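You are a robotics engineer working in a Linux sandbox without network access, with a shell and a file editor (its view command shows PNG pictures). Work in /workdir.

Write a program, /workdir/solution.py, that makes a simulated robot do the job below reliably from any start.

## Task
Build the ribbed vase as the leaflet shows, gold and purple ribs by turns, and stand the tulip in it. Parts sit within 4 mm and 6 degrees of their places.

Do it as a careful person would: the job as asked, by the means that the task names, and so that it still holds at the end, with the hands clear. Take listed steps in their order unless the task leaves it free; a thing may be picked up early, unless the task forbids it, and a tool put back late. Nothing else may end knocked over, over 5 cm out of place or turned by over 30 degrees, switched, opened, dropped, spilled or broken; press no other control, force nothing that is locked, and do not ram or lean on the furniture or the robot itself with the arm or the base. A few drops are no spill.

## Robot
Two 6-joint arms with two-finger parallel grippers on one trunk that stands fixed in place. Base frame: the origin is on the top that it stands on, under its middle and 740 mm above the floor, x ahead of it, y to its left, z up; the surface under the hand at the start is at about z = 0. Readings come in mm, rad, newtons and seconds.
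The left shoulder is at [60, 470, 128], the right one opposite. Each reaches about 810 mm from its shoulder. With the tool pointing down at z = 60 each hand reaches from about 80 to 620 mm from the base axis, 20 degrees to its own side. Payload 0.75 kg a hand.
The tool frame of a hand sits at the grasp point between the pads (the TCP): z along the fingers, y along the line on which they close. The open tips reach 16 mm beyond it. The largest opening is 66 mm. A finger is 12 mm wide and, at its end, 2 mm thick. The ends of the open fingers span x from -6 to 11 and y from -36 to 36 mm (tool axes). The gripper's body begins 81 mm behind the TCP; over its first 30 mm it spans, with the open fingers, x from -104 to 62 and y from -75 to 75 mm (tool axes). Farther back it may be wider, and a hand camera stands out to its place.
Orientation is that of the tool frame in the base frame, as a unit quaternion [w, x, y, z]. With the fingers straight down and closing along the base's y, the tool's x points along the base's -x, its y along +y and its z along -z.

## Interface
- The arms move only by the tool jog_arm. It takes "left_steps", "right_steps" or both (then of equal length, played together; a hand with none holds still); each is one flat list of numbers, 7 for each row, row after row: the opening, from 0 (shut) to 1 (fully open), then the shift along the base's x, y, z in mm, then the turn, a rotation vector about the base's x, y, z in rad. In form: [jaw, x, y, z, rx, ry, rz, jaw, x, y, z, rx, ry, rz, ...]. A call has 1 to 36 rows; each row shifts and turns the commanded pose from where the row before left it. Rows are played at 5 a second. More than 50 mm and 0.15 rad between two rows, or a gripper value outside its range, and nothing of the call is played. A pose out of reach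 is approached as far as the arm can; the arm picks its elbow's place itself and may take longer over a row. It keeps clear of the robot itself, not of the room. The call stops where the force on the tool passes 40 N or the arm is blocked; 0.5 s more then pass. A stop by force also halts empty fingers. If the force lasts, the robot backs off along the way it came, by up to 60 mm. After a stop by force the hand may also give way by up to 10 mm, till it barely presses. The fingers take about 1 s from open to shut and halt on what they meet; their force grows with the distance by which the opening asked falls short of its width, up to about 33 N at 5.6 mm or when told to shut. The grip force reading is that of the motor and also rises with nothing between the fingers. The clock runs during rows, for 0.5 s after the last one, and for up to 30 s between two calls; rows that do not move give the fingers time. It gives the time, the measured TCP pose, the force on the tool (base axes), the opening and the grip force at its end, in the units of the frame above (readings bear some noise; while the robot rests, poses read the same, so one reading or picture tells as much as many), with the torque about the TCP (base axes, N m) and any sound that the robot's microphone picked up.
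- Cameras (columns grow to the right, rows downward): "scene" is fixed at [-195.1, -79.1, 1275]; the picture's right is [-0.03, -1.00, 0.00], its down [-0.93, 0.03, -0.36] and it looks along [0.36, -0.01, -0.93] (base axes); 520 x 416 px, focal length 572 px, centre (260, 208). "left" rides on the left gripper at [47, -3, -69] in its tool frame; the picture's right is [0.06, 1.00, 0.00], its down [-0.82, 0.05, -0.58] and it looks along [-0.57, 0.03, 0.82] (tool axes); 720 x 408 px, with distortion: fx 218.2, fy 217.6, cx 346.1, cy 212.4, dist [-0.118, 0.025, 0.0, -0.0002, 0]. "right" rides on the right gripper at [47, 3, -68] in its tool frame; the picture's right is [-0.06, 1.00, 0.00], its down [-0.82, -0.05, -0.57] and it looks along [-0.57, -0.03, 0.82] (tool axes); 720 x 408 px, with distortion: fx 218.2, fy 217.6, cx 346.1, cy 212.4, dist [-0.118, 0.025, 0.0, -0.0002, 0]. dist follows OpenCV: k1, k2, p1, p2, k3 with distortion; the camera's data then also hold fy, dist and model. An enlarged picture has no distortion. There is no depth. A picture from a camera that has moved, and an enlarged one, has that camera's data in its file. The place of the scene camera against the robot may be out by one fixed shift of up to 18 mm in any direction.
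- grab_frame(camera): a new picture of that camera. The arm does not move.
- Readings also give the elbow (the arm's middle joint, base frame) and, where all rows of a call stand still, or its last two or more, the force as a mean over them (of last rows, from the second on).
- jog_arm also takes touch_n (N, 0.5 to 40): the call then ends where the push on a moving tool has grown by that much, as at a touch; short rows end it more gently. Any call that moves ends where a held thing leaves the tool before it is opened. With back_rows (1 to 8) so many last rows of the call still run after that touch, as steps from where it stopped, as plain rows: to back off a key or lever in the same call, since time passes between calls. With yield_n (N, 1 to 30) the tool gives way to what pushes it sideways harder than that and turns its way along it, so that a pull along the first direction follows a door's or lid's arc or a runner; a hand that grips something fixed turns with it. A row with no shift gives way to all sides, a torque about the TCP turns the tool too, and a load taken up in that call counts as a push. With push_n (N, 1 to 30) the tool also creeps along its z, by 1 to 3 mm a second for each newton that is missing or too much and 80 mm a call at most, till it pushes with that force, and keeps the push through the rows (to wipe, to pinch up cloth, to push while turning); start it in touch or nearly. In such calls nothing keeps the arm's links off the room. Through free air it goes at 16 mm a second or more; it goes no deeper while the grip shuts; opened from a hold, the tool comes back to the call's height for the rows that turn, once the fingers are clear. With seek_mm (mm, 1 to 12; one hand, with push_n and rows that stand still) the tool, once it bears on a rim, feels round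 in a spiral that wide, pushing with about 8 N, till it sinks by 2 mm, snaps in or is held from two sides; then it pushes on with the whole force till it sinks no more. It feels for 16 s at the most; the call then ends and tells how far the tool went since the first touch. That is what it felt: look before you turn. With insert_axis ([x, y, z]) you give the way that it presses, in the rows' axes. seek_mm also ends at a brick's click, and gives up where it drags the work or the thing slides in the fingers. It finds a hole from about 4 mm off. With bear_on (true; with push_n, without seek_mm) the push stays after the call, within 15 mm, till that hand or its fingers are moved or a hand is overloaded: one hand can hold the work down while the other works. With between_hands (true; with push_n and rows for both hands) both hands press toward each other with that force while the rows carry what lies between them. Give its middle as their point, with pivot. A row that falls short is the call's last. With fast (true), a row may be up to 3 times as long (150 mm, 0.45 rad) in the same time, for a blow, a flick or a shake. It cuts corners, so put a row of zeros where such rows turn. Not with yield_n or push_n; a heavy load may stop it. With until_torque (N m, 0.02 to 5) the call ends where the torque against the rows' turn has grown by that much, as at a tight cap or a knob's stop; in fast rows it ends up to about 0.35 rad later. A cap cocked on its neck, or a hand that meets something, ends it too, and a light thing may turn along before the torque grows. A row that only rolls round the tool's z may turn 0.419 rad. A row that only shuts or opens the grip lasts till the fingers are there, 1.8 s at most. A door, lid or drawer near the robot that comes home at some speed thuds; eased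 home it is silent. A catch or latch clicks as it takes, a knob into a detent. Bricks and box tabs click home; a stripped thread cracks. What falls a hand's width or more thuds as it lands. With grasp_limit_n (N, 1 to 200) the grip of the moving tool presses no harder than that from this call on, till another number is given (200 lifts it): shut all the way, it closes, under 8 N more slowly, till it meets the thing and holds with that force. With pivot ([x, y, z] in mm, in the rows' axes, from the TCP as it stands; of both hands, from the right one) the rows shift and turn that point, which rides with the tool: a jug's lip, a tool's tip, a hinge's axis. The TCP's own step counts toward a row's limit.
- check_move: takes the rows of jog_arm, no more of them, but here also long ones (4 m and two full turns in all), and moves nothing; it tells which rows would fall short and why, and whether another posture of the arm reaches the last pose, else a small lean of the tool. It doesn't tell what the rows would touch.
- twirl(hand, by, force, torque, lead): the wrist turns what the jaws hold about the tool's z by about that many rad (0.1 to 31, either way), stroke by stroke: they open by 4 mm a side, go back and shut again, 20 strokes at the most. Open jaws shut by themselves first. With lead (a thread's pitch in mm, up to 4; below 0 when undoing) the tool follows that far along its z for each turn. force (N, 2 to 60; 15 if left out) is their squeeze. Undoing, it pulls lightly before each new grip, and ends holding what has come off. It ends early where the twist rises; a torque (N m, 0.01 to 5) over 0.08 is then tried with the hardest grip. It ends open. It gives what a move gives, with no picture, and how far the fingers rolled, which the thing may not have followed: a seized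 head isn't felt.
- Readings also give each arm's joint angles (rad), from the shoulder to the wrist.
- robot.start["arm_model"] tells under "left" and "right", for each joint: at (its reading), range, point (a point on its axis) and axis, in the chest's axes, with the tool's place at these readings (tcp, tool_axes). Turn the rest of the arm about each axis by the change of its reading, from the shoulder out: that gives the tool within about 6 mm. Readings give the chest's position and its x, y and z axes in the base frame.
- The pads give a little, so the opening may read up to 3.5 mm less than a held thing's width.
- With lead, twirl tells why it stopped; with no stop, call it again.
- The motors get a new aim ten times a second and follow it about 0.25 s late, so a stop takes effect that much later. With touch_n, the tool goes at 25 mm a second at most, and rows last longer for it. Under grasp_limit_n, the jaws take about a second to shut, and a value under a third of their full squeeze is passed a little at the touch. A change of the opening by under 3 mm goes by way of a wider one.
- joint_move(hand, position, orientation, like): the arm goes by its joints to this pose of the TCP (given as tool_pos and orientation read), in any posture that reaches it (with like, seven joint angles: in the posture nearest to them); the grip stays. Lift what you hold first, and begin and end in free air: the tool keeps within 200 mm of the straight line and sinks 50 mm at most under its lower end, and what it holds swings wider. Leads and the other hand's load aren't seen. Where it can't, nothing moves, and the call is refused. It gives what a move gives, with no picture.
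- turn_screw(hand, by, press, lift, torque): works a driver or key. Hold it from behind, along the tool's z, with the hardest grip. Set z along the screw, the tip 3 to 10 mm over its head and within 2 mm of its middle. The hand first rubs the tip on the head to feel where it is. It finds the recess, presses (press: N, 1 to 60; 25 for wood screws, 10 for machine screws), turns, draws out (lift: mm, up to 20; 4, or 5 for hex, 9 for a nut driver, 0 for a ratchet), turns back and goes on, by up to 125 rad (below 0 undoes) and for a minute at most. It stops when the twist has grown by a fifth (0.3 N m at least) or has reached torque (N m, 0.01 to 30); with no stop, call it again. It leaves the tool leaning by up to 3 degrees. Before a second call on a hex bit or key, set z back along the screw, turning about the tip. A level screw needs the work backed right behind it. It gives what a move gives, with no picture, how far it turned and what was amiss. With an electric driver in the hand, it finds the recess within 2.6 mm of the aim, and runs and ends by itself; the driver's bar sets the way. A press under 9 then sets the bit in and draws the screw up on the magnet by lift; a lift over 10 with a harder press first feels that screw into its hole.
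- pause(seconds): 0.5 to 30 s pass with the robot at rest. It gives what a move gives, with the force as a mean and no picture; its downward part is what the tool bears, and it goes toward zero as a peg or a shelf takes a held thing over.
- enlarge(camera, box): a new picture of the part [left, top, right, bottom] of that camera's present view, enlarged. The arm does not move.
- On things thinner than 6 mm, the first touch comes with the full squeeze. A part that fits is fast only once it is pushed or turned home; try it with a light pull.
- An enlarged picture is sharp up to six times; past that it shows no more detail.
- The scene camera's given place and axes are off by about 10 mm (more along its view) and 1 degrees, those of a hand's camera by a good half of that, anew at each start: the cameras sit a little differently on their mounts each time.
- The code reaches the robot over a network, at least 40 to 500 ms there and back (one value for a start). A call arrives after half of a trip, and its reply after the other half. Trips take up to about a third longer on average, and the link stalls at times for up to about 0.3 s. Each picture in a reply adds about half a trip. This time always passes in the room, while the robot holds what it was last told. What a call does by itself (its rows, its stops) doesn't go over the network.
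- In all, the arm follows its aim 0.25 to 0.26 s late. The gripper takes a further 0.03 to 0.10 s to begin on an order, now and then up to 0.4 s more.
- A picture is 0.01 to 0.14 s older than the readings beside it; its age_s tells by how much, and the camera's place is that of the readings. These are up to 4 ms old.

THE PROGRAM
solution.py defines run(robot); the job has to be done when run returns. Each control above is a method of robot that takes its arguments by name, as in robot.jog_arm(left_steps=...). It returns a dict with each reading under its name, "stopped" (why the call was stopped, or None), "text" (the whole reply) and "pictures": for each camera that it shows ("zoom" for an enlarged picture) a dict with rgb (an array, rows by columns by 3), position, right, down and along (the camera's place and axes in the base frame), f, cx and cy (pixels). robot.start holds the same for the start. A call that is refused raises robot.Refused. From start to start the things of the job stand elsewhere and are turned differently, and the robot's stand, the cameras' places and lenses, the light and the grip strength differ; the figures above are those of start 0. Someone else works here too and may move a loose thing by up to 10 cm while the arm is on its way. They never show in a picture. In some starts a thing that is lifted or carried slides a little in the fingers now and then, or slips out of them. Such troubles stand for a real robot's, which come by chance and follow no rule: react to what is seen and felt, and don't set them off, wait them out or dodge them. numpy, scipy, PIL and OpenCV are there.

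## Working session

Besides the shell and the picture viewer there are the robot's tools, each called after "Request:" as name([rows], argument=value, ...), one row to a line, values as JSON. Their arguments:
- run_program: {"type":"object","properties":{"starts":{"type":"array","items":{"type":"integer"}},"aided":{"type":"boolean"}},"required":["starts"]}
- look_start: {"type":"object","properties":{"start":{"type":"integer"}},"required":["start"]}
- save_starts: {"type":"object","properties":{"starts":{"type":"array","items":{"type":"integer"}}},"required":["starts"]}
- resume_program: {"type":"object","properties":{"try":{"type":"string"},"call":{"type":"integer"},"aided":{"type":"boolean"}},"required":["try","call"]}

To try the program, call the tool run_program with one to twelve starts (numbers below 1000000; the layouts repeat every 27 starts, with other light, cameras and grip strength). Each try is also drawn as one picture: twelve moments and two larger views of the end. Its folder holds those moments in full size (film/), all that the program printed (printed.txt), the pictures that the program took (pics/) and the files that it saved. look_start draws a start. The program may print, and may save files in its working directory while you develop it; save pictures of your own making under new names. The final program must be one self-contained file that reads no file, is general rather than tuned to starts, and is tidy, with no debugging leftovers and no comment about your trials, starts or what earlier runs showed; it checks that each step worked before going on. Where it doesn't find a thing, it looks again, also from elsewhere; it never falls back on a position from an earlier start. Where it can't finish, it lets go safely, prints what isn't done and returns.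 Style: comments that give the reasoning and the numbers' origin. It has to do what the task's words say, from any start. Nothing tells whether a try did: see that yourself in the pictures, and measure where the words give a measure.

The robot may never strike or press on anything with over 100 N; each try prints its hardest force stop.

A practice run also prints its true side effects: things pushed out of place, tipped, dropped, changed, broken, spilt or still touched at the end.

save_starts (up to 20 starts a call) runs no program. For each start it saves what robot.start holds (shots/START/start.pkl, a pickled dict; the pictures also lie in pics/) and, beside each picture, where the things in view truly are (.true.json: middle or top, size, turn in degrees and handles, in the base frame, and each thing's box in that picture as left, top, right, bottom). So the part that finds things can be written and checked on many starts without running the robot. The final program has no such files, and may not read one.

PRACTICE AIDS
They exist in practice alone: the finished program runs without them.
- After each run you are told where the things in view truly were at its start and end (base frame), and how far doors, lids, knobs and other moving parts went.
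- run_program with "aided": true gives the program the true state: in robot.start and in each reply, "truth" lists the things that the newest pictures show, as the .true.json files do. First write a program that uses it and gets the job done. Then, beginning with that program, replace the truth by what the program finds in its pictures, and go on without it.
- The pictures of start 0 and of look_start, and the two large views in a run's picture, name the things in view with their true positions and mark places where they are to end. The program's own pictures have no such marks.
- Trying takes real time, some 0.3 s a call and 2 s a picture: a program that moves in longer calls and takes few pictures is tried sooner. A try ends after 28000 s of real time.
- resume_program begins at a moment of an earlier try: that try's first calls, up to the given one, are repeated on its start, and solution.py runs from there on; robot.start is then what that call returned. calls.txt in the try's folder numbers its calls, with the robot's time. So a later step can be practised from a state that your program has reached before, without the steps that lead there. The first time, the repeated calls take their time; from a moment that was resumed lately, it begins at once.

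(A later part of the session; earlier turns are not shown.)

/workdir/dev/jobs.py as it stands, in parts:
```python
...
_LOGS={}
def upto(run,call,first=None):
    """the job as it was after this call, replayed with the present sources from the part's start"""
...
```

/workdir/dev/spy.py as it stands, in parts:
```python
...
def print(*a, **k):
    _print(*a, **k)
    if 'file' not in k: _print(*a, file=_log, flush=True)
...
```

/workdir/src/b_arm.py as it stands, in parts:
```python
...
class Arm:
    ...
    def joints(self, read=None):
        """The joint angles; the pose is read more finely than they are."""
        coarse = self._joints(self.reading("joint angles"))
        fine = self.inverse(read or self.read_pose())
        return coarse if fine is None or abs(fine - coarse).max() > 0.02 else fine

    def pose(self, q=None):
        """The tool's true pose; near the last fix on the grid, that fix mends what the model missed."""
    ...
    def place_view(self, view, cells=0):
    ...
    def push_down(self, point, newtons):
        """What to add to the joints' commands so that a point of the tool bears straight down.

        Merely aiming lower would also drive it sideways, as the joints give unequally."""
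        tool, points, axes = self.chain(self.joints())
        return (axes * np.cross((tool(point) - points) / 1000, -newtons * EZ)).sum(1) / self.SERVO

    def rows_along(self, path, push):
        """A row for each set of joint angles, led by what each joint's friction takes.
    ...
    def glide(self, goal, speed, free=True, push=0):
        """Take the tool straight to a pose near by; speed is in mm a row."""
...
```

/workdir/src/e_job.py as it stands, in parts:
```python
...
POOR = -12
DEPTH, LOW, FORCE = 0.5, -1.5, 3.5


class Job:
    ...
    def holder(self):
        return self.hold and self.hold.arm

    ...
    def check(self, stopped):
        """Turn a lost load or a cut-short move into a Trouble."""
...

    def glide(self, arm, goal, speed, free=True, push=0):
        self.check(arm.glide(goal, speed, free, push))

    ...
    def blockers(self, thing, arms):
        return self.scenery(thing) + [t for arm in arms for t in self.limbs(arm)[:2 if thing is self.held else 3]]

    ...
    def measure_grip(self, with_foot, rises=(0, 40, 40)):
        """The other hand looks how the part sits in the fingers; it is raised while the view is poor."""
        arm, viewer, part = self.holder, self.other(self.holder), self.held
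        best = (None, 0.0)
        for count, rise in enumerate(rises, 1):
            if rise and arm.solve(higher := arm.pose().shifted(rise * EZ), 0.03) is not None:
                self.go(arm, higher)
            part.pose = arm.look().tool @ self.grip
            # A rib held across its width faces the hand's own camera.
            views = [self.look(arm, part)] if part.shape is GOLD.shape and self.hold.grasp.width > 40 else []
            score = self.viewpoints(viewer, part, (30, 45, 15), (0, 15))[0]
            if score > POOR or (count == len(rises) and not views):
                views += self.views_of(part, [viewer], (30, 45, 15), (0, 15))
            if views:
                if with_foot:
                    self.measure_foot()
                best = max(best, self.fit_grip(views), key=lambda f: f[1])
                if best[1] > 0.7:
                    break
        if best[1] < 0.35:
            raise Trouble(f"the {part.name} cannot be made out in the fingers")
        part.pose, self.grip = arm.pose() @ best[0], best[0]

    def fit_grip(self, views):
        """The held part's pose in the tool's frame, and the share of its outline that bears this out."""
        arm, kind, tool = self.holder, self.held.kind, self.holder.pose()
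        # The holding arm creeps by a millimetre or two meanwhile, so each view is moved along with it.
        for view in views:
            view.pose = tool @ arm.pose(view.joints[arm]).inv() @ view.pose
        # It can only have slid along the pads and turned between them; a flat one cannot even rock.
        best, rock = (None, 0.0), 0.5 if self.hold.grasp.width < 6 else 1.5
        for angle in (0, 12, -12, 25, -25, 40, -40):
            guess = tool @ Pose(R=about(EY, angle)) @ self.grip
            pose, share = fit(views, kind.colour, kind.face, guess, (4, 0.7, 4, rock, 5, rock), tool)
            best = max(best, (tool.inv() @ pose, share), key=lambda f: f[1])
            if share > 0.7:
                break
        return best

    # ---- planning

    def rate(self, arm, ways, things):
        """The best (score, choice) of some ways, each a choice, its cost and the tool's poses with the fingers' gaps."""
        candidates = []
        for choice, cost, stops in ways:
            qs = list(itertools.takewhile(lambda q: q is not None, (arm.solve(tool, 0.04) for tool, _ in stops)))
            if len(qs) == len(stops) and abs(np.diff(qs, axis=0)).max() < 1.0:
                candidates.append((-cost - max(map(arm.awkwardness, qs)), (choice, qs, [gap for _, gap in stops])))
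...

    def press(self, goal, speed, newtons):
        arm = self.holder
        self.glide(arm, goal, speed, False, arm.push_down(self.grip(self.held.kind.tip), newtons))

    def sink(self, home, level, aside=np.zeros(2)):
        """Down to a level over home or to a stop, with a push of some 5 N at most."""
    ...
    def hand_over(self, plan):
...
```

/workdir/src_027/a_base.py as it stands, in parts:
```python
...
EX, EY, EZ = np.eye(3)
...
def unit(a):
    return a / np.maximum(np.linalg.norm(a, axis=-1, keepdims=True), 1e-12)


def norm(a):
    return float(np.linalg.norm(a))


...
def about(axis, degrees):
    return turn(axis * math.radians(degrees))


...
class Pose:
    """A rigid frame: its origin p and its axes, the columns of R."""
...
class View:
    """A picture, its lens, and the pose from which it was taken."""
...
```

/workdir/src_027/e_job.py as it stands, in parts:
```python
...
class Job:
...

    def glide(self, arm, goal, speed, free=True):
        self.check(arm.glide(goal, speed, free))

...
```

```bash
cd /workdir; cut -c1-900 runs/028_start118/printed.txt | head -40; sed -n 585,660p src_027/e_job.py
```

```text
err [0. 0.] ok True calls 11 from 2 at [-0.9 -0.9  8.7]
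err [ 0. -0.] ok True calls 11 from 15 at [-1.1 -0.6  8.7]
err [0.5 0.3] ok True calls 9 from 28 at [-0.6  0.8 10. ]
err [-0.3  0.3] ok True calls 12 from 39 at [-1.7 -0.6  9.4]
err [0.2 0.2] ok True calls 6 from 66 at [1.7 0.5 9.3]
err [0.  0.3] ok False calls 41 from 74 at [19.3  1.3 31.6]
err [-0.4 -0.1] ok True calls 20 from 115 at [1.2 0.5 8.4]
err [-0.3  0.4] ok True calls 18 from 137 at [1.8 0.4 7.1]
err [ 0.  -0.2] ok True calls 16 from 170 at [-1.1  0.3 10.2]
err [-0.5 -0.2] ok True calls 10 from 188 at [-1.   0.6  8.8]
err [ 0.  -0.2] ok True calls 10 from 200 at [-0.3  0.3  8.9]
err [0.8 0.6] ok True calls 7 from 212 at [1.3 0.5 9.6]
        # With the push taken off first, the hand does not jump as the fingers open.
        self.glide(hold.arm, hold.arm.pose(), 4, False)
        self.hold = self.held = None
        part.pose, part.seat, part.doubt = seat.pose, seat if seat.entries else None, True
        self.release(hold, hold.grasp.release)

    def miss(self, home):
        """Where the held part's tip is against its place at this pose of the tool."""
        tip = self.grip(self.held.kind.tip)
        return self.holder.pose()(tip) - home(tip)

    def sink(self, home, level, aside=np.zeros(2)):
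        """Down to a level over home or to a stop. The command leads by 6 mm at most, which makes about 10 N."""
        stalls = 0
        while stalls < 2 and (now := self.miss(home))[2] > level + 1:
            # The seat guides the part, and the hand goes with it.
            across = aside + np.clip(now[:2] - aside, -1, 1)
            self.glide(self.holder, home.shifted(across, max(now[2] - 6, level - 1)), 2, False)
            stalls = stalls + 1 if now[2] - self.miss(home)[2] < 0.8 else 0
        return self.miss(home)[2]

    def lower(self, plan, offsets):
        """Lower the held part into its seat; True once it is in. After a miss it is back at the gate."""
        arm, seat = self.holder, plan.seat
        home, tip, aside = seat.pose @ plan.spin @ self.grip.inv(), self.grip(self.held.kind.tip), np.zeros(2)
        self.go(arm, home.shifted(seat.gate))
        self.held.last_seat = seat
        self.glide(arm, home.shifted(0, 0, seat.gate[2] - 6), 6)
        for entry, level in zip(seat.entries, seat.entries[1:] + [plan.drop or -3]):
            for aside in [aside + seat.pose.R[:2, :2] @ o for o in offsets]:
                if self.miss(home)[2] > entry + 10:
                    self.glide(arm, home.shifted(aside, entry + 7), 4)
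                arm.settle(home.shifted(aside, entry + 3.5), tip, 0.6)
                self.glide(arm, home.shifted(aside, entry - 3), 2, False)
                # Heights are good to 2 mm, so only a part that sinks by over twice that has gone in.
                if self.sink(home, max(level, entry - 18), aside) < entry - 4.5:
                    break
                self.glide(arm, home.shifted(aside, entry + 6), 3, False)
            else:
                self.glide(arm, home.shifted(aside, seat.gate[2] - 6), 5, False)
                self.glide(arm, home.shifted(seat.gate), 6)
                return False
            while (height := self.miss(home)[2]) > level + 32:
                self.glide(arm, home.shifted(aside, max(height - 25, level + 14)), 5)
        self.sink(home, level, aside)
        return True

    def insert(self, plan, seat_for):
        """Bring the held part into the plan's seat and let it go there."""
        part, to_vase = self.held, plan.seat.name == seat_for().name
        for spread in (1.2, 1.8, 2.5):
            self.go(self.holder, plan.seat.pose.shifted(plan.seat.gate) @ plan.spin @ self.grip.inv())
            self.measure_grip(to_vase and part.name not in ("collar", "tulip"))
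            self.park(self.other(self.holder))
            plan = self.plan(part, self.holds(part, part.pose, None), seat_for() if to_vase else plan.seat)
            if plan is None:
                raise Trouble(f"the {part.name} has slid too far in the fingers")
            if self.lower(plan, [vec(0, 0)] + [spread * heading(a)[:2] for a in (0, 180, 90, 270)]):
                return self.let_go(plan.seat)
            self.take_stock()
        raise Trouble(f"the {part.name} does not go in")

    def hand_over(self, plan):
        part, taker = self.held, plan.taker
        self.park(taker.arm)
        self.go(self.holder, plan.seat.pose @ self.grip.inv())
        self.measure_grip(False)
        if room_between(self.hold._replace(tool=self.grip.inv()), taker) < 5:
            raise Trouble(f"the {part.name} has slid too far in the fingers")
        self.take(part, taker)

    def lay(self, plan):
        """Lay the held part on the mat."""
        arm, home = self.holder, plan.seat.pose @ plan.spin @ self.grip.inv()
        self.go(arm, home.shifted(plan.seat.gate))
        self.glide(arm, home.shifted(0, 0, 12), 6)
```

```bash
cd /workdir; diff src_027/b_arm.py src/b_arm.py; diff src_027/c_world.py src/c_world.py; diff src_027/d_see.py src/d_see.py;  diff src_027/a_base.py src/a_base.py; cat dev/jobs.py dev/mkstate.py dev/mkdrop.py dev/drop_tpl.py
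```

```text
21,23c21,25
<     # In rad: half of the dead band that friction gives each joint, and its sag for each unit of _weight.
<     BAND = vec(0.004, 0.015, 0.008, 0.005, 0.005, 0.002)
<     SAG = vec(0, -0.005, -0.003, 0, 0, 0)
---
>     # In rad, from how far the readings trail the commands: half of the dead band that friction gives
>     # each joint; and for each unit of _weight, how much wider that band is and how far the joint sags.
>     BAND = vec(0.0032, 0.0062, 0.0065, 0.003, 0.004, 0.002)
>     WIDER = vec(0, 0.0026, 0, 0.002, 0, 0)
>     SAG = vec(0, -0.005, -0.003, -0.007, -0.007, 0)
143,148c145,146
<     def learn(self, q, camera, covariance):
<         """Refit the error model with one more true pose of the camera."""
<         # The model itself holds to about 0.2 mm and 0.03 degrees.
<         root = np.linalg.cholesky(np.linalg.inv(covariance + np.diag([0.2 ** 2] * 3 + [0.0005 ** 2] * 3))).T
<         # The first fix tells where the mat lies. Once the model is good to 2 mm, a wider miss
<         # means that the mat has slid, as it can under a push, and the older fixes slide along.
---
>     def learn(self, q, view, cells):
>         """Refit the error model with one more picture of the grid; gives the camera's pose and covariance, or None."""
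150,153c148,168
<         x, y, yaw = np.linalg.lstsq(root[:, [0, 1, 5]], root @ guess.to(camera), rcond=None)[0]
<         share = ramp(norm((x, y, 200 * yaw)), 2.5, 3.5) * (len(self.fixes) > 8) if self.fixes else 1
<         self.slide(guess.nudged(share * vec(x, y, 0, 0, 0, yaw)) @ guess.inv())
<         self.fixes.append((q, self._weight(q), camera, root))
---
>         fix = locate_camera(view, guess, cells)
>         if fix is None:
>             return None
>         miss = guess.to(fix[0])
>         # After three fixes the model knows the camera's height to 5 mm and its tilt to 0.01 rad. A
>         # fix that differs by more has too few lines to go by, and may be out by a whole square.
>         if len(self.fixes) > 2 and (abs(miss[2]) > 7 or norm(miss[3:5]) > 0.015):
>             return None
>         # The model itself holds to about 0.2 mm and 0.03 degrees.
>         root = np.linalg.cholesky(np.linalg.inv(fix[1] + np.diag([0.2 ** 2] * 3 + [0.0005 ** 2] * 3))).T
>         x, y, yaw = np.linalg.lstsq(root[:, [0, 1, 5]], root @ miss, rcond=None)[0]
>         move = guess.nudged(vec(x, y, 0, 0, 0, yaw)) @ guess.inv()
>         if not self.fixes:
>             self.slide(move)
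>         elif len(self.fixes) > 4 and norm((x, y, 200 * yaw)) > 3.5:
>             # No error of the model is that large: the mat has slid, for both arms and perhaps by more than it seems.
>             if not cells:
>                 return self.learn(q, view, 2)
>             for arm in self.link.arms:
>                 arm.slide(move)
>         self.fixes.append((q, self._weight(q), fix[0], root))
154a170
>         return fix
191,193c207,208
<         guess = self.true_pose(q) @ self.mount()
<         fix = locate_camera(view, guess, cells)
<         view.fixed = fix is not None and (cells > 0 or norm((fix[0].p - guess.p) * [1, 1, 0.6]) < 7)
---
>         fix = self.learn(q, view, cells)
>         view.fixed = fix is not None
195d209
<             self.learn(q, *fix)
221c235,242
<     def rows_along(self, path):
---
>     def push_down(self, point, newtons):
>         """What to add to the joints' commands so that a point of the tool bears straight down.
> 
>         Merely aiming lower would also drive it sideways, as the joints give unequally."""
>         tool, points, axes = self.chain(self.joints())
>         return (axes * np.cross((tool(point) - points) / 1000, -newtons * EZ)).sum(1) / self.SERVO
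> 
>     def rows_along(self, path, push):
226c247
<         for ahead in path:
---
>         for ahead, extra in zip(path, np.broadcast_to(push, (len(path), 6))):
229,231c250,252
<             way = (ahead - q) * min(len(path), 4)
<             lead = self.BAND * (0.65 * np.tanh(way / 0.0015) + 0.3 * np.tanh(way / 0.008))
<             commands.append(ahead + self._sag(ahead) + self.bias + lead)
---
>             way, band = (ahead - q) * min(len(path), 4), self.BAND + self.WIDER * abs(self._weight(ahead))
>             lead = band * (0.8 * np.tanh(way / 0.0015) + 0.2 * np.tanh(way / 0.008))
>             commands.append(ahead + self._sag(ahead) + self.bias + extra + lead)
242,243c263,264
<     def follow(self, path, free=True):
<         return self.link.follow({self: path}, free)
---
>     def follow(self, path, free=True, push=0):
>         return self.link.follow({self: path}, free, push)
276c297
<     def glide(self, goal, speed=10.0, free=True):
---
>     def glide(self, goal, speed, free=True, push=0):
286c307
<         return self.follow(path, free)
---
>         return self.follow(path, free, push)
298c319
<     """The robot, with its newest readings."""
---
>     """The robot, with its arms and its newest readings."""
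302a324
>         self.arms = [Arm(self, "left"), Arm(self, "right")]
312c334
<     def follow(self, paths, free=True):
---
>     def follow(self, paths, free=True, push=0):
316c338
<         rows = {arm: arm.rows_along(path) for arm, path in paths.items()}
---
>         rows = {arm: arm.rows_along(path, push) for arm, path in paths.items()}
exec(open('/workdir/dev/env.py').read())
import types
_mod=types.ModuleType('sol'); sys.modules['sol']=_mod
for _c in (Pose,View,Arm,Link,Shape,Thing,Part,Seat,Job,Hold,Grasp): setattr(_mod,_c.__name__,_c)
_named={k:v for k,v in list(globals().items()) if isinstance(v,(Shape,Kind))}
_named.update({k+'.shape':v.shape for k,v in list(_named.items()) if isinstance(v,Kind)})
def job_at(path):
    link=Link.__new__(Link)
    class U(pickle.Unpickler):
        def persistent_load(s,k): return link if k=='link' else _named[k]
    d,state=U(open(path,'rb')).load(); link.state=state
    j=Job.__new__(Job); j.__dict__.update(d); link.arms=j.arms
    if 'room' not in d: j.room=[Thing(t.shape,j.arms[1].base().inv()@t.pose) for t in j.furniture[-2:]]
    return j
class Rp:
    class Refused(Exception): pass
    def __init__(s,L,i,stop): s.L,s.i,s.stop=L,i,stop
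    def __getattr__(s,name):
        def f(**k):
            if s.i>=s.stop or s.L[s.i+1][0]!=name: raise End(f'{s.i} wants {name}')
            s.i+=1; return s.L[s.i][2]
        return f
_LOGS={}
def upto(run,call,first=None):
    """the job as it was after this call, replayed with the present sources from the part's start"""
    L=_LOGS.setdefault(run,None) or load(run); _LOGS[run]=L
    ns=sorted(int(f.split('job')[-1][:-4]) for f in glob.glob(f'/workdir/runs/{run}/job*.pkl'))
    k=max(i for i,n in enumerate(ns) if n<=(call if first is None else first)); j=job_at(f'/workdir/runs/{run}/job{ns[k]}.pkl')
    j.link.robot=Rp(L,ns[k],call); part=j.parts[k]
    j.seat_for=functools.partial(j.slot,(270,30,150,90,330,210)[k]) if k<6 else functools.partial(j.middle_seat,part)
    j.part=part
    try: j.put(part,j.seat_for)
    except (End,Trouble) as e: print('replay ended:',e)
    return j
FITS=[]; _fit0=fit
def fit(views,colour,shape,guess,spread,pivot=None):
    r=_fit0(views,colour,shape,guess,spread,pivot)
    FITS.append(dict(by=sys._getframe(1).f_code.co_name,views=[(v,[Thing(b.shape,b.pose) for b in v.blockers]) for v in views],colour=colour,shape=shape,guess=guess,spread=spread,pivot=pivot,result=r)); return r
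def show(f,pose=None,path='/tmp/a.png'):
    ims=[draw(v,f['colour'],f['shape'],pose or f['result'][0],like) for v in views_in(f) for like in (False,True)]
    h=400; ims=[cv2.resize(i,(i.shape[1]*h//i.shape[0],h),interpolation=cv2.INTER_AREA if i.shape[0]>h else cv2.INTER_LINEAR) for i in ims]
    cv2.imwrite(path,np.hstack(ims))
Arm.anchors=math.inf
# usage: mkstate.py run call : pickles the job as it was after that call, for resume
exec(open('/workdir/dev/jobs.py').read())
run,call=sys.argv[1],int(sys.argv[2])
j=upto(run,call); L=_LOGS[run]
for arm in j.arms:
    link=Link.__new__(Link); link.state=dict(L[0][2]); A=Arm(link,arm.side)
    old=vec(0,-.005,-.003,0,0,0) if run<'028' else Arm.SAG
    cmd=A.chain(A.joints()+.75*old*A._weight(A.joints()))[0]
    for n,k,r in L[1:call+1]:
        for row in np.array(k.get(arm.side+'_steps',[])).reshape(-1,7): cmd=cmd.nudged(row[1:])
    arm.command=A.inverse(cmd); arm.bias=np.zeros(6)
class P(pickle.Pickler):
    def persistent_id(s,o):
        if isinstance(o,Link): return 'link'
        return next((k for k,v in _named.items() if v is o),None) if isinstance(o,(Shape,Kind)) else None
for c in (Pose,View,Arm,Link,Shape,Thing,Part,Seat,Job,Hold,Grasp): c.__module__='sol'
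d={k:v for k,v in j.__dict__.items() if k not in ('seat_for','part','furniture')}; d['failures']=Counter()
P(open('/workdir/dev/state.pkl','wb')).dump((d,{k:v for k,v in j.link.state.items() if k!='pictures'}))
print('held',j.held and j.held.name)
# mkdrop.py "start:part,carry,frac;part,carry,frac" ...
import sys,pickle
D={}
for a in sys.argv[1:]:
    s,r=a.split(':'); st=pickle.load(open(f'/workdir/shots/{s}/start.pkl','rb'))
    D[tuple(st['left_tool_pos'])]=[eval(x) for x in r.split(';')]
open('/workdir/dev/drop.py','w').write(open('/workdir/dev/drop_tpl.py').read().replace('= DROPS','= '+repr(D)))


# ======================= development only: let a part fall
_DROPS = DROPS
_follow, _job = Arm.follow, []
_put2 = Job.put
def _put_d(job, part, *a):
    if not _job:
        _job.append(job); job._drops = list(_DROPS.get(tuple(job.link.robot.start["left_tool_pos"]), []))
    job._carry = 0
    return _put2(job, part, *a)
Job.put = _put_d
def _follow_d(arm, path, free=True):
    job = _job and _job[0]
    if job and job.holder is arm:
        job._carry += 1
        for d in job._drops:
            if job.parts[d[0]] is job.held and job._carry == d[1]:
                job._drops.remove(d); k = max(1, int(len(path) * d[2]))
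                _follow(arm, path[:k], free); arm.set_jaw(arm.gap() + 16); job.link.call("pause", seconds=1); arm.set_jaw(0)
                print(f"DROPPED {job.held.name} at {(arm.pose() @ job.grip)(job.held.shape.centre)} call {len(job.link.robot.log) - 1}", file=_log, flush=True)
                path = path[k:] or path[-1:]
                break
    return _follow(arm, path, free)
Arm.follow = _follow_d
```

```bash
cd /workdir; rm -f dev/resume.txt; cp -r src src_030; python3 - <<'E'
import re
e=open('src/e_job.py').read(); old=open('src_027/e_job.py').read()
def seg(s,a,b): i=s.index(a); return s[i:s.index(b,i)]
e=e.replace(seg(e,'    def press(self','    def hand_over('),seg(old,'    def sink(self','    def hand_over('))
e=e.replace('DEPTH, LOW, FORCE = 0.5, -1.5, 3.5\n','')
e=e.replace('def glide(self, arm, goal, speed, free=True, push=0):\n        self.check(arm.glide(goal, speed, free, push))','def glide(self, arm, goal, speed, free=True):\n        self.check(arm.glide(goal, speed, free))')
open('src/e_job.py','w').write(e)
b=open('src/b_arm.py').read()
b=b.replace(seg(b,'    def push_down(','    def rows_along('),'')
for x,y in (('rows_along(self, path, push)','rows_along(self, path)'),('for ahead, extra in zip(path, np.broadcast_to(push, (len(path), 6))):','for ahead in path:'),(' + extra + lead',' + lead'),(', free=True, push=0)',', free=True)'),(', free, push)',', free)'),('rows_along(path, push)','rows_along(path)')):
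    assert x in b,x; b=b.replace(x,y)
open('src/b_arm.py','w').write(b)
E
grep -n "push" src/*.py; grep -h "measure_grip" runs/02[3-7]_*/spy.txt | grep -o "\[[0-9., ]*\]$" | python3 -c "
import sys,numpy as np
v=[max(eval(l)) for l in sys.stdin if eval(l)]; print(len(v),np.sort(v)[:30])"
grep -h "measure_grip" runs/02[1-7]_*/spy.txt | python3 -c "
import sys,re,numpy as np
R=[]
for l in sys.stdin:
    m=re.search(r'tip moved \[(.*?)\] turned \[(.*?)\]',l)
    if m: R.append([float(x) for x in (m[1]+' '+m[2]).split()])
R=np.array(R); d=np.linalg.norm(R[:,:3],axis=1); print(len(R)); print(R[np.argsort(-d)[:25]])"
```

```text
src/c_world.py:125:    # Held low and right over the tab, a push on the tab does not turn it in the fingers.
src/e_job.py:401:                # Fingertips may brush the table, which they cannot push away.
src/e_job.py:583:        # With the push taken off first, the hand does not jump as the fingers open.
src/e_job.py:678:            # What stops the arms again and again is not to be pushed aside.
210 [0.21 0.38 0.43 0.45 0.51 0.58 0.59 0.7  0.73 0.75 0.76 0.78 0.79 0.8
 0.81 0.81 0.81 0.82 0.84 0.84 0.84 0.84 0.84 0.85 0.85 0.85 0.86 0.86
 0.86 0.86]
260
[[ 30.7 -15.8  48.3   3.8   9.1   4.1]
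 [ 32.3  -1.8  20.5   0.6  14.5  -0.1]
 [  9.3   1.1  30.8  -0.8   5.1   0.2]
 [ 20.   -1.2  23.8   0.7  12.6  -0.7]
 [ 30.3  -0.9   5.    0.1  13.6   0.5]
 [ 19.2   1.1  22.   -0.7   6.8   0.7]
 [  0.2   1.9  27.   -0.1  -3.6  -0.1]
 [ 18.4   0.8  18.8  -0.1  11.2  -0.6]
 [  9.1 -10.3  16.2   3.2  -1.8   0.8]
 [-13.   -1.1   3.   -0.2  -8.4  -0.1]
 [  3.1   1.1  12.   -1.2   7.2  -0.1]
 [  2.9  -0.6 -11.4  -1.2   0.5  -0.9]
 [ -0.9  -9.3   1.    2.    1.3   0. ]
 [  0.3   0.6   8.7  -0.6  -2.5  -0.4]
 [  8.   -0.4   3.4   0.3   3.   -0.2]
 [  3.6   7.9  -0.4  -1.3   0.2  -0. ]
 [  2.2   0.9   8.3  -0.5   2.5   0.5]
 [  4.2  -2.    7.1  -0.2   2.3   0.2]
 [  5.1   1.6   6.2  -0.    1.7   0.1]
 [ -0.5  -0.3   8.    0.5  -2.1   0.1]
 [  0.2  -0.7   7.9   0.   -0.8  -0.3]
 [  7.4   0.3  -2.8   0.5   5.   -0.1]
 [  2.3  -0.8   6.5   0.    1.3   0.2]
 [ -2.    2.5   5.9  -0.5  -1.9   0.4]
 [  3.3   3.4   3.8  -1.1   1.2  -0.4]]
```

```bash
cd /workdir; grep "measure_grip" runs/02[1-7]_*/spy.txt | python3 -c "
import sys,re,numpy as np
for l in sys.stdin:
    m=re.search(r'tip moved \[(.*?)\] turned \[(.*?)\] (\[.*\])',l)
    if m:
        d=np.linalg.norm([float(x) for x in m[1].split()]); s=eval(m[3])
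        if d>12 or (s and max(s)<0.72): print(l.strip().replace('/spy.txt','')[5:230])
"
```

```text
021_start56:[274 #107] measure_grip est [-24.5 189.8 115.6] err [0.5 0.8 0.6] tilt 0/0 yaw 0/0 tip moved [ 0.2  0.2 -0.7] turned [-0.1 -0.  -0.1] [0.14, 0.64, 0.09, 0.22]
023_start100:[168 #64] measure_grip est [  6.  -45.8 112.4] err [-2.   1.2 11.4] tilt 15/11 yaw -88/-90 tip moved [18.4  0.8 18.8] turned [-0.1 11.2 -0.6] [0.43, 0.34, 0.35, 0.35]
023_start101:[457 #171] measure_grip est [-57.6  32.9  97. ] err [-1.6 -0.1  1. ] tilt 14/14 yaw 150/150 tip moved [32.3 -1.8 20.5] turned [ 0.6 14.5 -0.1] [0.99]
023_start105:[653 #234] measure_grip est [ -2.5  60.2 125.6] err [-1.5  6.2  6.6] tilt 1/1 yaw 90/90 tip moved [ 3.  -1.6 -3.3] turned [ 0.2 -0.7 -0.4] [0.59, 0.59, 0.16, 0.59]
023_start105:[812 #300] measure_grip est [ -2.9  59.4 110.1] err [-2.9  6.4  7.1] tilt 6/7 yaw 90/89 tip moved [-13.   -1.1   3. ] turned [-0.2 -8.4 -0.1] [0.19, 0.57, 0.16, 0.58]
024_start100:[117 #44] measure_grip est [-15.4  99.1 163. ] err [0.6 1.1 2. ] tilt 1/1 yaw -159/-158 tip moved [ 0.2  1.9 27. ] turned [-0.1 -3.6 -0.1] [0.89]
024_start100:[197 #82] measure_grip est [  2.1 -56.2 220.6] err [-0.9  1.8  3.6] tilt 1/1 yaw -90/-90 tip moved [-1.8 -1.2 -1.1] turned [ 0.4  0.2 -0.2] [0.21, 0.04, 0.21, 0.07]
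024_start107:[1690 #596] measure_grip est [-37.2 103.  323. ] err [-2.2  2.   3. ] tilt 85/85 yaw -90/-88 tip moved [ 3.1  1.1 12. ] turned [-1.2  7.2 -0.1] [0.94, 0.93]
026_start110:[369 #159] measure_grip est [-57.2  32.4  93.7] err [ -0.2 -10.6   0.7] tilt 6/6 yaw 150/150 tip moved [ 9.3  1.1 30.8] turned [-0.8  5.1  0.2] [0.78]
026_start110:[1605 #674] measure_grip est [ -9.8   1.8 268.2] err [ 0.2 -1.2  2.2] tilt 12/12 yaw 140/50 tip moved [20.  -1.2 23.8] turned [ 0.7 12.6 -0.7] [0.93]
027_start111:[864 #385] measure_grip est [-54.3 -26.1 194.2] err [ 4.7  2.9 30.2] tilt 12/12 yaw -150/-149 tip moved [30.3 -0.9  5. ] turned [ 0.1 13.6  0.5] [0.38, 0.34, 0.38, 0.35]
027_start114:[428 #170] measure_grip est [-57.3  32.5  98.7] err [-0.3 -8.5  1.7] tilt 7/7 yaw 150/150 tip moved [19.2  1.1 22. ] turned [-0.7  6.8  0.7] [0.99]
027_start114:[1103 #456] measure_grip est [ -0.8   2.7 264. ] err [-52.8  11.7   1. ] tilt 4/1 yaw 35/-58 tip moved [  9.1 -10.3  16.2] turned [ 3.2 -1.8  0.8] [0.69, 0.7]
027_start114:[1275 #530] measure_grip est [-23.1   6.3 313.3] err [-46.1  15.3   2.3] tilt 10/8 yaw 155/86 tip moved [ 30.7 -15.8  48.3] turned [3.8 9.1 4.1] [0.51, 0.0, 0.46, 0.0]
027_start115:[235 #83] measure_grip est [104.2  73.4 361.7] err [-0.8 -1.6  2.7] tilt 61/61 yaw -179/-179 tip moved [ 3.3 -0.   4.5] turned [ 0.3 -1.9 -0.2] [0.45, 0.44, 0.05, 0.04]
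```

```bash
cd /workdir; python3 - <<'E'
e=open('src/e_job.py').read()
def rep(a,b):
    global e
    assert e.count(a)==1,a; e=e.replace(a,b)
rep('''        for angle in (0, 12, -12, 25, -25, 40, -40):
            guess = tool @ Pose(R=about(EY, angle)) @ self.grip
''','''        fall = unit(-tool.R[2] * [1, 0, 1])
        for slip, angle in itertools.product((0, 16, 32), (0, 12, -12, 25, -25, 40, -40)):
            guess = tool @ Pose(slip * fall, about(EY, angle)) @ self.grip
''')
rep("        if best[1] < 0.35:\n","        if best[1] < 0.4:\n")
open('src/e_job.py','w').write(e)
E
cat dev/env.py | head -30
cat > /tmp/t.py <<'E'
exec(open('/workdir/dev/jobs.py').read())
import time
for run,call in (('027_start111',385),):
    _fg=Job.fit_grip
    def fg(j,views):
        t=time.time(); r=_fg(j,views); p=j.holder.pose()@r[0]
        print(j.link.robot.i,'share',round(r[1],2),'centre',p(j.held.shape.centre),'t',round(time.time()-t,1)); return r
    Job.fit_grip=fg
    upto(run,call)
E
python3 /tmp/t.py 2>&1 | tail
```

```text
import sys,glob; sys.path.insert(0,'/workdir/dev')
exec(''.join(open(f).read() for f in sorted(glob.glob('/workdir/src/[a-e]_*.py'))))
from replay import *; from mont import mont
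import time,pickle
np.set_printoptions(precision=1,suppress=True,linewidth=220)
class Rb: pass
def calib(run, upto=None):
    """replays the looks of a log through the calibration; gives arms and {call index: view}"""
    L=load(run); rb=Rb(); rb.start=L[0][2]; link=Link(rb)
    A={a.side:a for a in link.arms}; V={}; O={h:[] for h in A}
    for h,a in A.items(): a.errors[:2]=[-250,60]; O[h].append(a.place_view(View(rb.start['pictures'][h]),8))
    for i,(n,k,r) in enumerate(L):
        if i==0: continue
        if upto and i>upto: break
        link.state.update(r)
        if n in('grab_frame','enlarge') and k['camera']!='scene':
            h=k['camera']; a=A[h]; v=a.place_view(View(r['pictures'][h if n=='grab_frame' else 'zoom']),8 if not a.fixes else 1 if len(a.fixes)<3 else 0)
            v.side=h; v.q={s:b.joints() for s,b in A.items()}; v.gap={s:b.gap() for s,b in A.items()}; v.zoom=n=='enlarge'; v.truth=r.get('truth'); V[i]=v
            if len(O[h])<7:
                O[h].append(v)
    return L,A,V
def plane(v,frame,x0,x1,y0,y1,s):
    X,Y=np.meshgrid(np.arange(x0,x1,1/s),np.arange(y0,y1,1/s))
    uv=v.pixels(frame(np.stack([X,Y,0*X],-1))).astype(np.float32)
    return cv2.remap(np.ascontiguousarray(v.rgb[...,::-1]),uv[...,0],uv[...,1],cv2.INTER_CUBIC)
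def fits(run):
    F=pickle.load(open(sorted(glob.glob(f'/workdir/runs/{run}*/fits.pkl'))[-1],'rb'))
    return F
def kind_of(colour): return {k.colour:k for k in (GOLD,PURPLE,TUBE,COLLAR,TULIP)}.get(colour)
def views_in(f):
replay ended: 346 wants grab_frame
```

```bash
cd /workdir; cat > /tmp/t.py <<'E'
src=open('/workdir/dev/jobs.py').read().replace("exec(open('/workdir/dev/env.py').read())","exec(open('/workdir/dev/env.py').read().replace('/workdir/src/','/workdir/src_027/'))").replace("if 'room' not in d:","if 0:")
exec(src)
import textwrap
new=open('/workdir/src/e_job.py').read(); i=new.index('    def fit_grip'); exec(textwrap.dedent(new[i:new.index('    # ---- planning')]))
_fg=Job.fit_grip
def fg(j,views):
    P=[v.pose for v in views]
    t=time.time(); r=fit_grip(j,views); p=j.holder.pose()@r[0]
    print(j.link.robot.i,'new share',round(r[1],2),'centre',p(j.held.shape.centre),'t',round(time.time()-t,1))
    for v,p in zip(views,P): v.pose=p
    r=_fg(j,views); print('   old',round(r[1],2),(j.holder.pose()@r[0])(j.held.shape.centre)); return r
Job.fit_grip=fg
upto('027_start111',385)
E
python3 /tmp/t.py 2>&1 | tail
```

```text
replay ended: 346 wants grab_frame
```

```bash
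cd /workdir; ls runs/027_start111 | head -20; grep -n "#3[0-9][0-9]\]\|DROP\|==" runs/027_start111/spy.txt | cut -c1-200 | sed -n 1,40p; sed -i 's/src_027/src_026/' /tmp/t.py; python3 /tmp/t.py 2>&1 | tail
```

```text
calls.txt
film
film.png
job131.pkl
job18.pkl
job181.pkl
job255.pkl
job333.pkl
job82.pkl
log.pkl
pics
printed.txt
solution.py
spy.txt
2:== gold rib 1 from call 18
9:== gold rib 2 from call 82
16:== gold rib 3 from call 131
23:== purple rib 1 from call 181
33:== purple rib 2 from call 255
38:[753 #323] lower True est [ 36.6 -19.8  88.5] err [ 0.6 -0.8  0.5] tilt 0/1 yaw -30/-29 calls 41
39:[774 #333] measure purple rib 2 True est [ 36.4 -20.1  88.9] err [ 0.4 -0.1  0.9] tilt 1/0 yaw -28/-29 [0.91] off [0.3 0.7 0.8]
40:== purple rib 3 from call 333
41:[774 #333] choose purple rib 3 right>210 score -2 at [ 0.  0. 60.] z [-0.5  0.  -0.9] drop 0
42:[798 #343] take gap 5.5 [1.0] slip [-0.3 -0.   0.5  0.  -0.1 -0. ]
43:DROPPED purple rib 3 at [ -46.7 -178.4  154.1] call 349
44:[830 #361] measure_foot [ 0.6 -0.1] 0.4 [0.86, 0.0] true [([217.0, -1.0], -90.0), ([241.0, -2.0], -90.0)]
45:[847 #373] measure_foot [0.4 0.6] 0.4 [0.07, 0.07, 0.78, 0.45] true [([216.0, -1.0], -90.0), ([241.0, -2.0], -90.0)]
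46:[864 #385] measure_foot [0.4 0.3] 0.4 [0.33, 0.05, 0.96, 0.12] true [([216.0, -1.0], -90.0), ([241.0, -2.0], -90.0)]
47:[864 #385] measure_grip est [-54.3 -26.1 194.2] err [ 4.7  2.9 30.2] tilt 12/12 yaw -150/-149 tip moved [30.3 -0.9  5. ] turned [ 0.1 13.6  0.5] [0.38, 0.34, 0.38, 0.35]
50:[900 #396] choose purple rib 3 right>210 score -8 at [ 0.  0. 60.] z [-0.5  0.  -0.9] drop 0
53:[900 #396] choose purple rib 3 right>210 score -14 at [ 0.  0. 60.] z [-0.5  0.  -0.9] drop 0
56:[900 #396] choose purple rib 3 right>210 score -20 at [ 0.  0. 60.] z [-0.5  0.  -0.9] drop 0
59:[900 #396] choose purple rib 3 right>210 score -26 at [ 0.  0. 60.] z [-0.5  0.  -0.9] drop 0
62:[900 #396] choose purple rib 3 right>210 score -32 at [ 0.  0. 60.] z [-0.5  0.  -0.9] drop 0
65:[900 #396] choose purple rib 3 right>210 score -38 at [ 0.  0. 60.] z [-0.5  0.  -0.9] drop 0
68:[900 #396] choose purple rib 3 right>210 score -44 at [ 0.  0. 60.] z [-0.5  0.  -0.9] drop 0
replay ended: 346 wants grab_frame
```

```bash
cd /workdir; cat > /tmp/t.py <<'E'
exec(open('/workdir/dev/jobs.py').read())
run='027_start111'
j=upto(run,346); L=_LOGS[run]
for end in (361,373,385):
    views=[]
    for i in range(end-11,end+1):
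        n,k,r=L[i]; j.link.state.update(r)
        if n=='enlarge' and k['camera']=='left':
            a=j.arms[0]; v=a.place_view(View(r['pictures']['zoom'])); v.blockers=j.blockers(j.held,j.arms); v.joints={e:e.joints() for e in j.arms}; views.append(v)
    views=views[:2]
    t=time.time(); r=j.fit_grip(views); tr=[t['centre'] for t in L[end][2]['truth'] if 'purple' in t['name']]
    print(end,len(views),round(r[1],2),(j.holder.pose()@r[0])(j.held.shape.centre)+[215,0,0],tr,round(time.time()-t,1))
E
python3 /tmp/t.py 2>&1 | tail
```

```text
replay ended: 346 wants grab_frame
361 2 0.33 [160.1 -31.1 116.9] [[216.0, 40.0, 88.0], [252.0, -21.0, 88.0], [164.0, -42.0, 90.0]] 2.1
373 2 0.99 [155.4 -31.5 126.2] [[216.0, 40.0, 88.0], [252.0, -21.0, 88.0], [157.0, -33.0, 124.0]] 0.9
385 2 0.9 [155.5 -29.3 165.2] [[216.0, 40.0, 88.0], [252.0, -21.0, 88.0], [157.0, -31.0, 164.0]] 0.7
```

```bash
cd /workdir; sed -n 47,56p runs/027_start111/spy.txt | cut -c1-220; tail -5 runs/027_start111/spy.txt | cut -c1-200; sed -n 386,400p runs/027_start111/calls.txt | cut -c1-200
```

```text
[864 #385] measure_grip est [-54.3 -26.1 194.2] err [ 4.7  2.9 30.2] tilt 12/12 yaw -150/-149 tip moved [30.3 -0.9  5. ] turned [ 0.1 13.6  0.5] [0.38, 0.34, 0.38, 0.35]
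a move was cut short: stopped in row 15 (right hand): the force on the tool passed its limit at 40 N (the readings are from after the stop); the commanded pose is now the measured one
the right arm has no clear way
[900 #396] choose purple rib 3 right>210 score -8 at [ 0.  0. 60.] z [-0.5  0.  -0.9] drop 0
the right arm has no clear way
the right arm has no clear way
[900 #396] choose purple rib 3 right>210 score -14 at [ 0.  0. 60.] z [-0.5  0.  -0.9] drop 0
the right arm has no clear way
the right arm has no clear way
[900 #396] choose purple rib 3 right>210 score -20 at [ 0.  0. 60.] z [-0.5  0.  -0.9] drop 0
[900 #396] choose purple rib 3 right>210 score -44 at [ 0.  0. 60.] z [-0.5  0.  -0.9] drop 0
the right arm has no clear way
the right arm has no clear way
not done: the purple rib 3 is not in its place
not done: the right arm has no clear way
386 871.9 s jog_arm
387 875.5 s jog_arm
388 877.9 s jog_arm
389 880.5 s jog_arm
390 883.3 s jog_arm
391 886.1 s jog_arm
392 888.9 s jog_arm
393 891.5 s jog_arm
394 894.1 s jog_arm
395 897.7 s jog_arm
396 899.8 s pause
```

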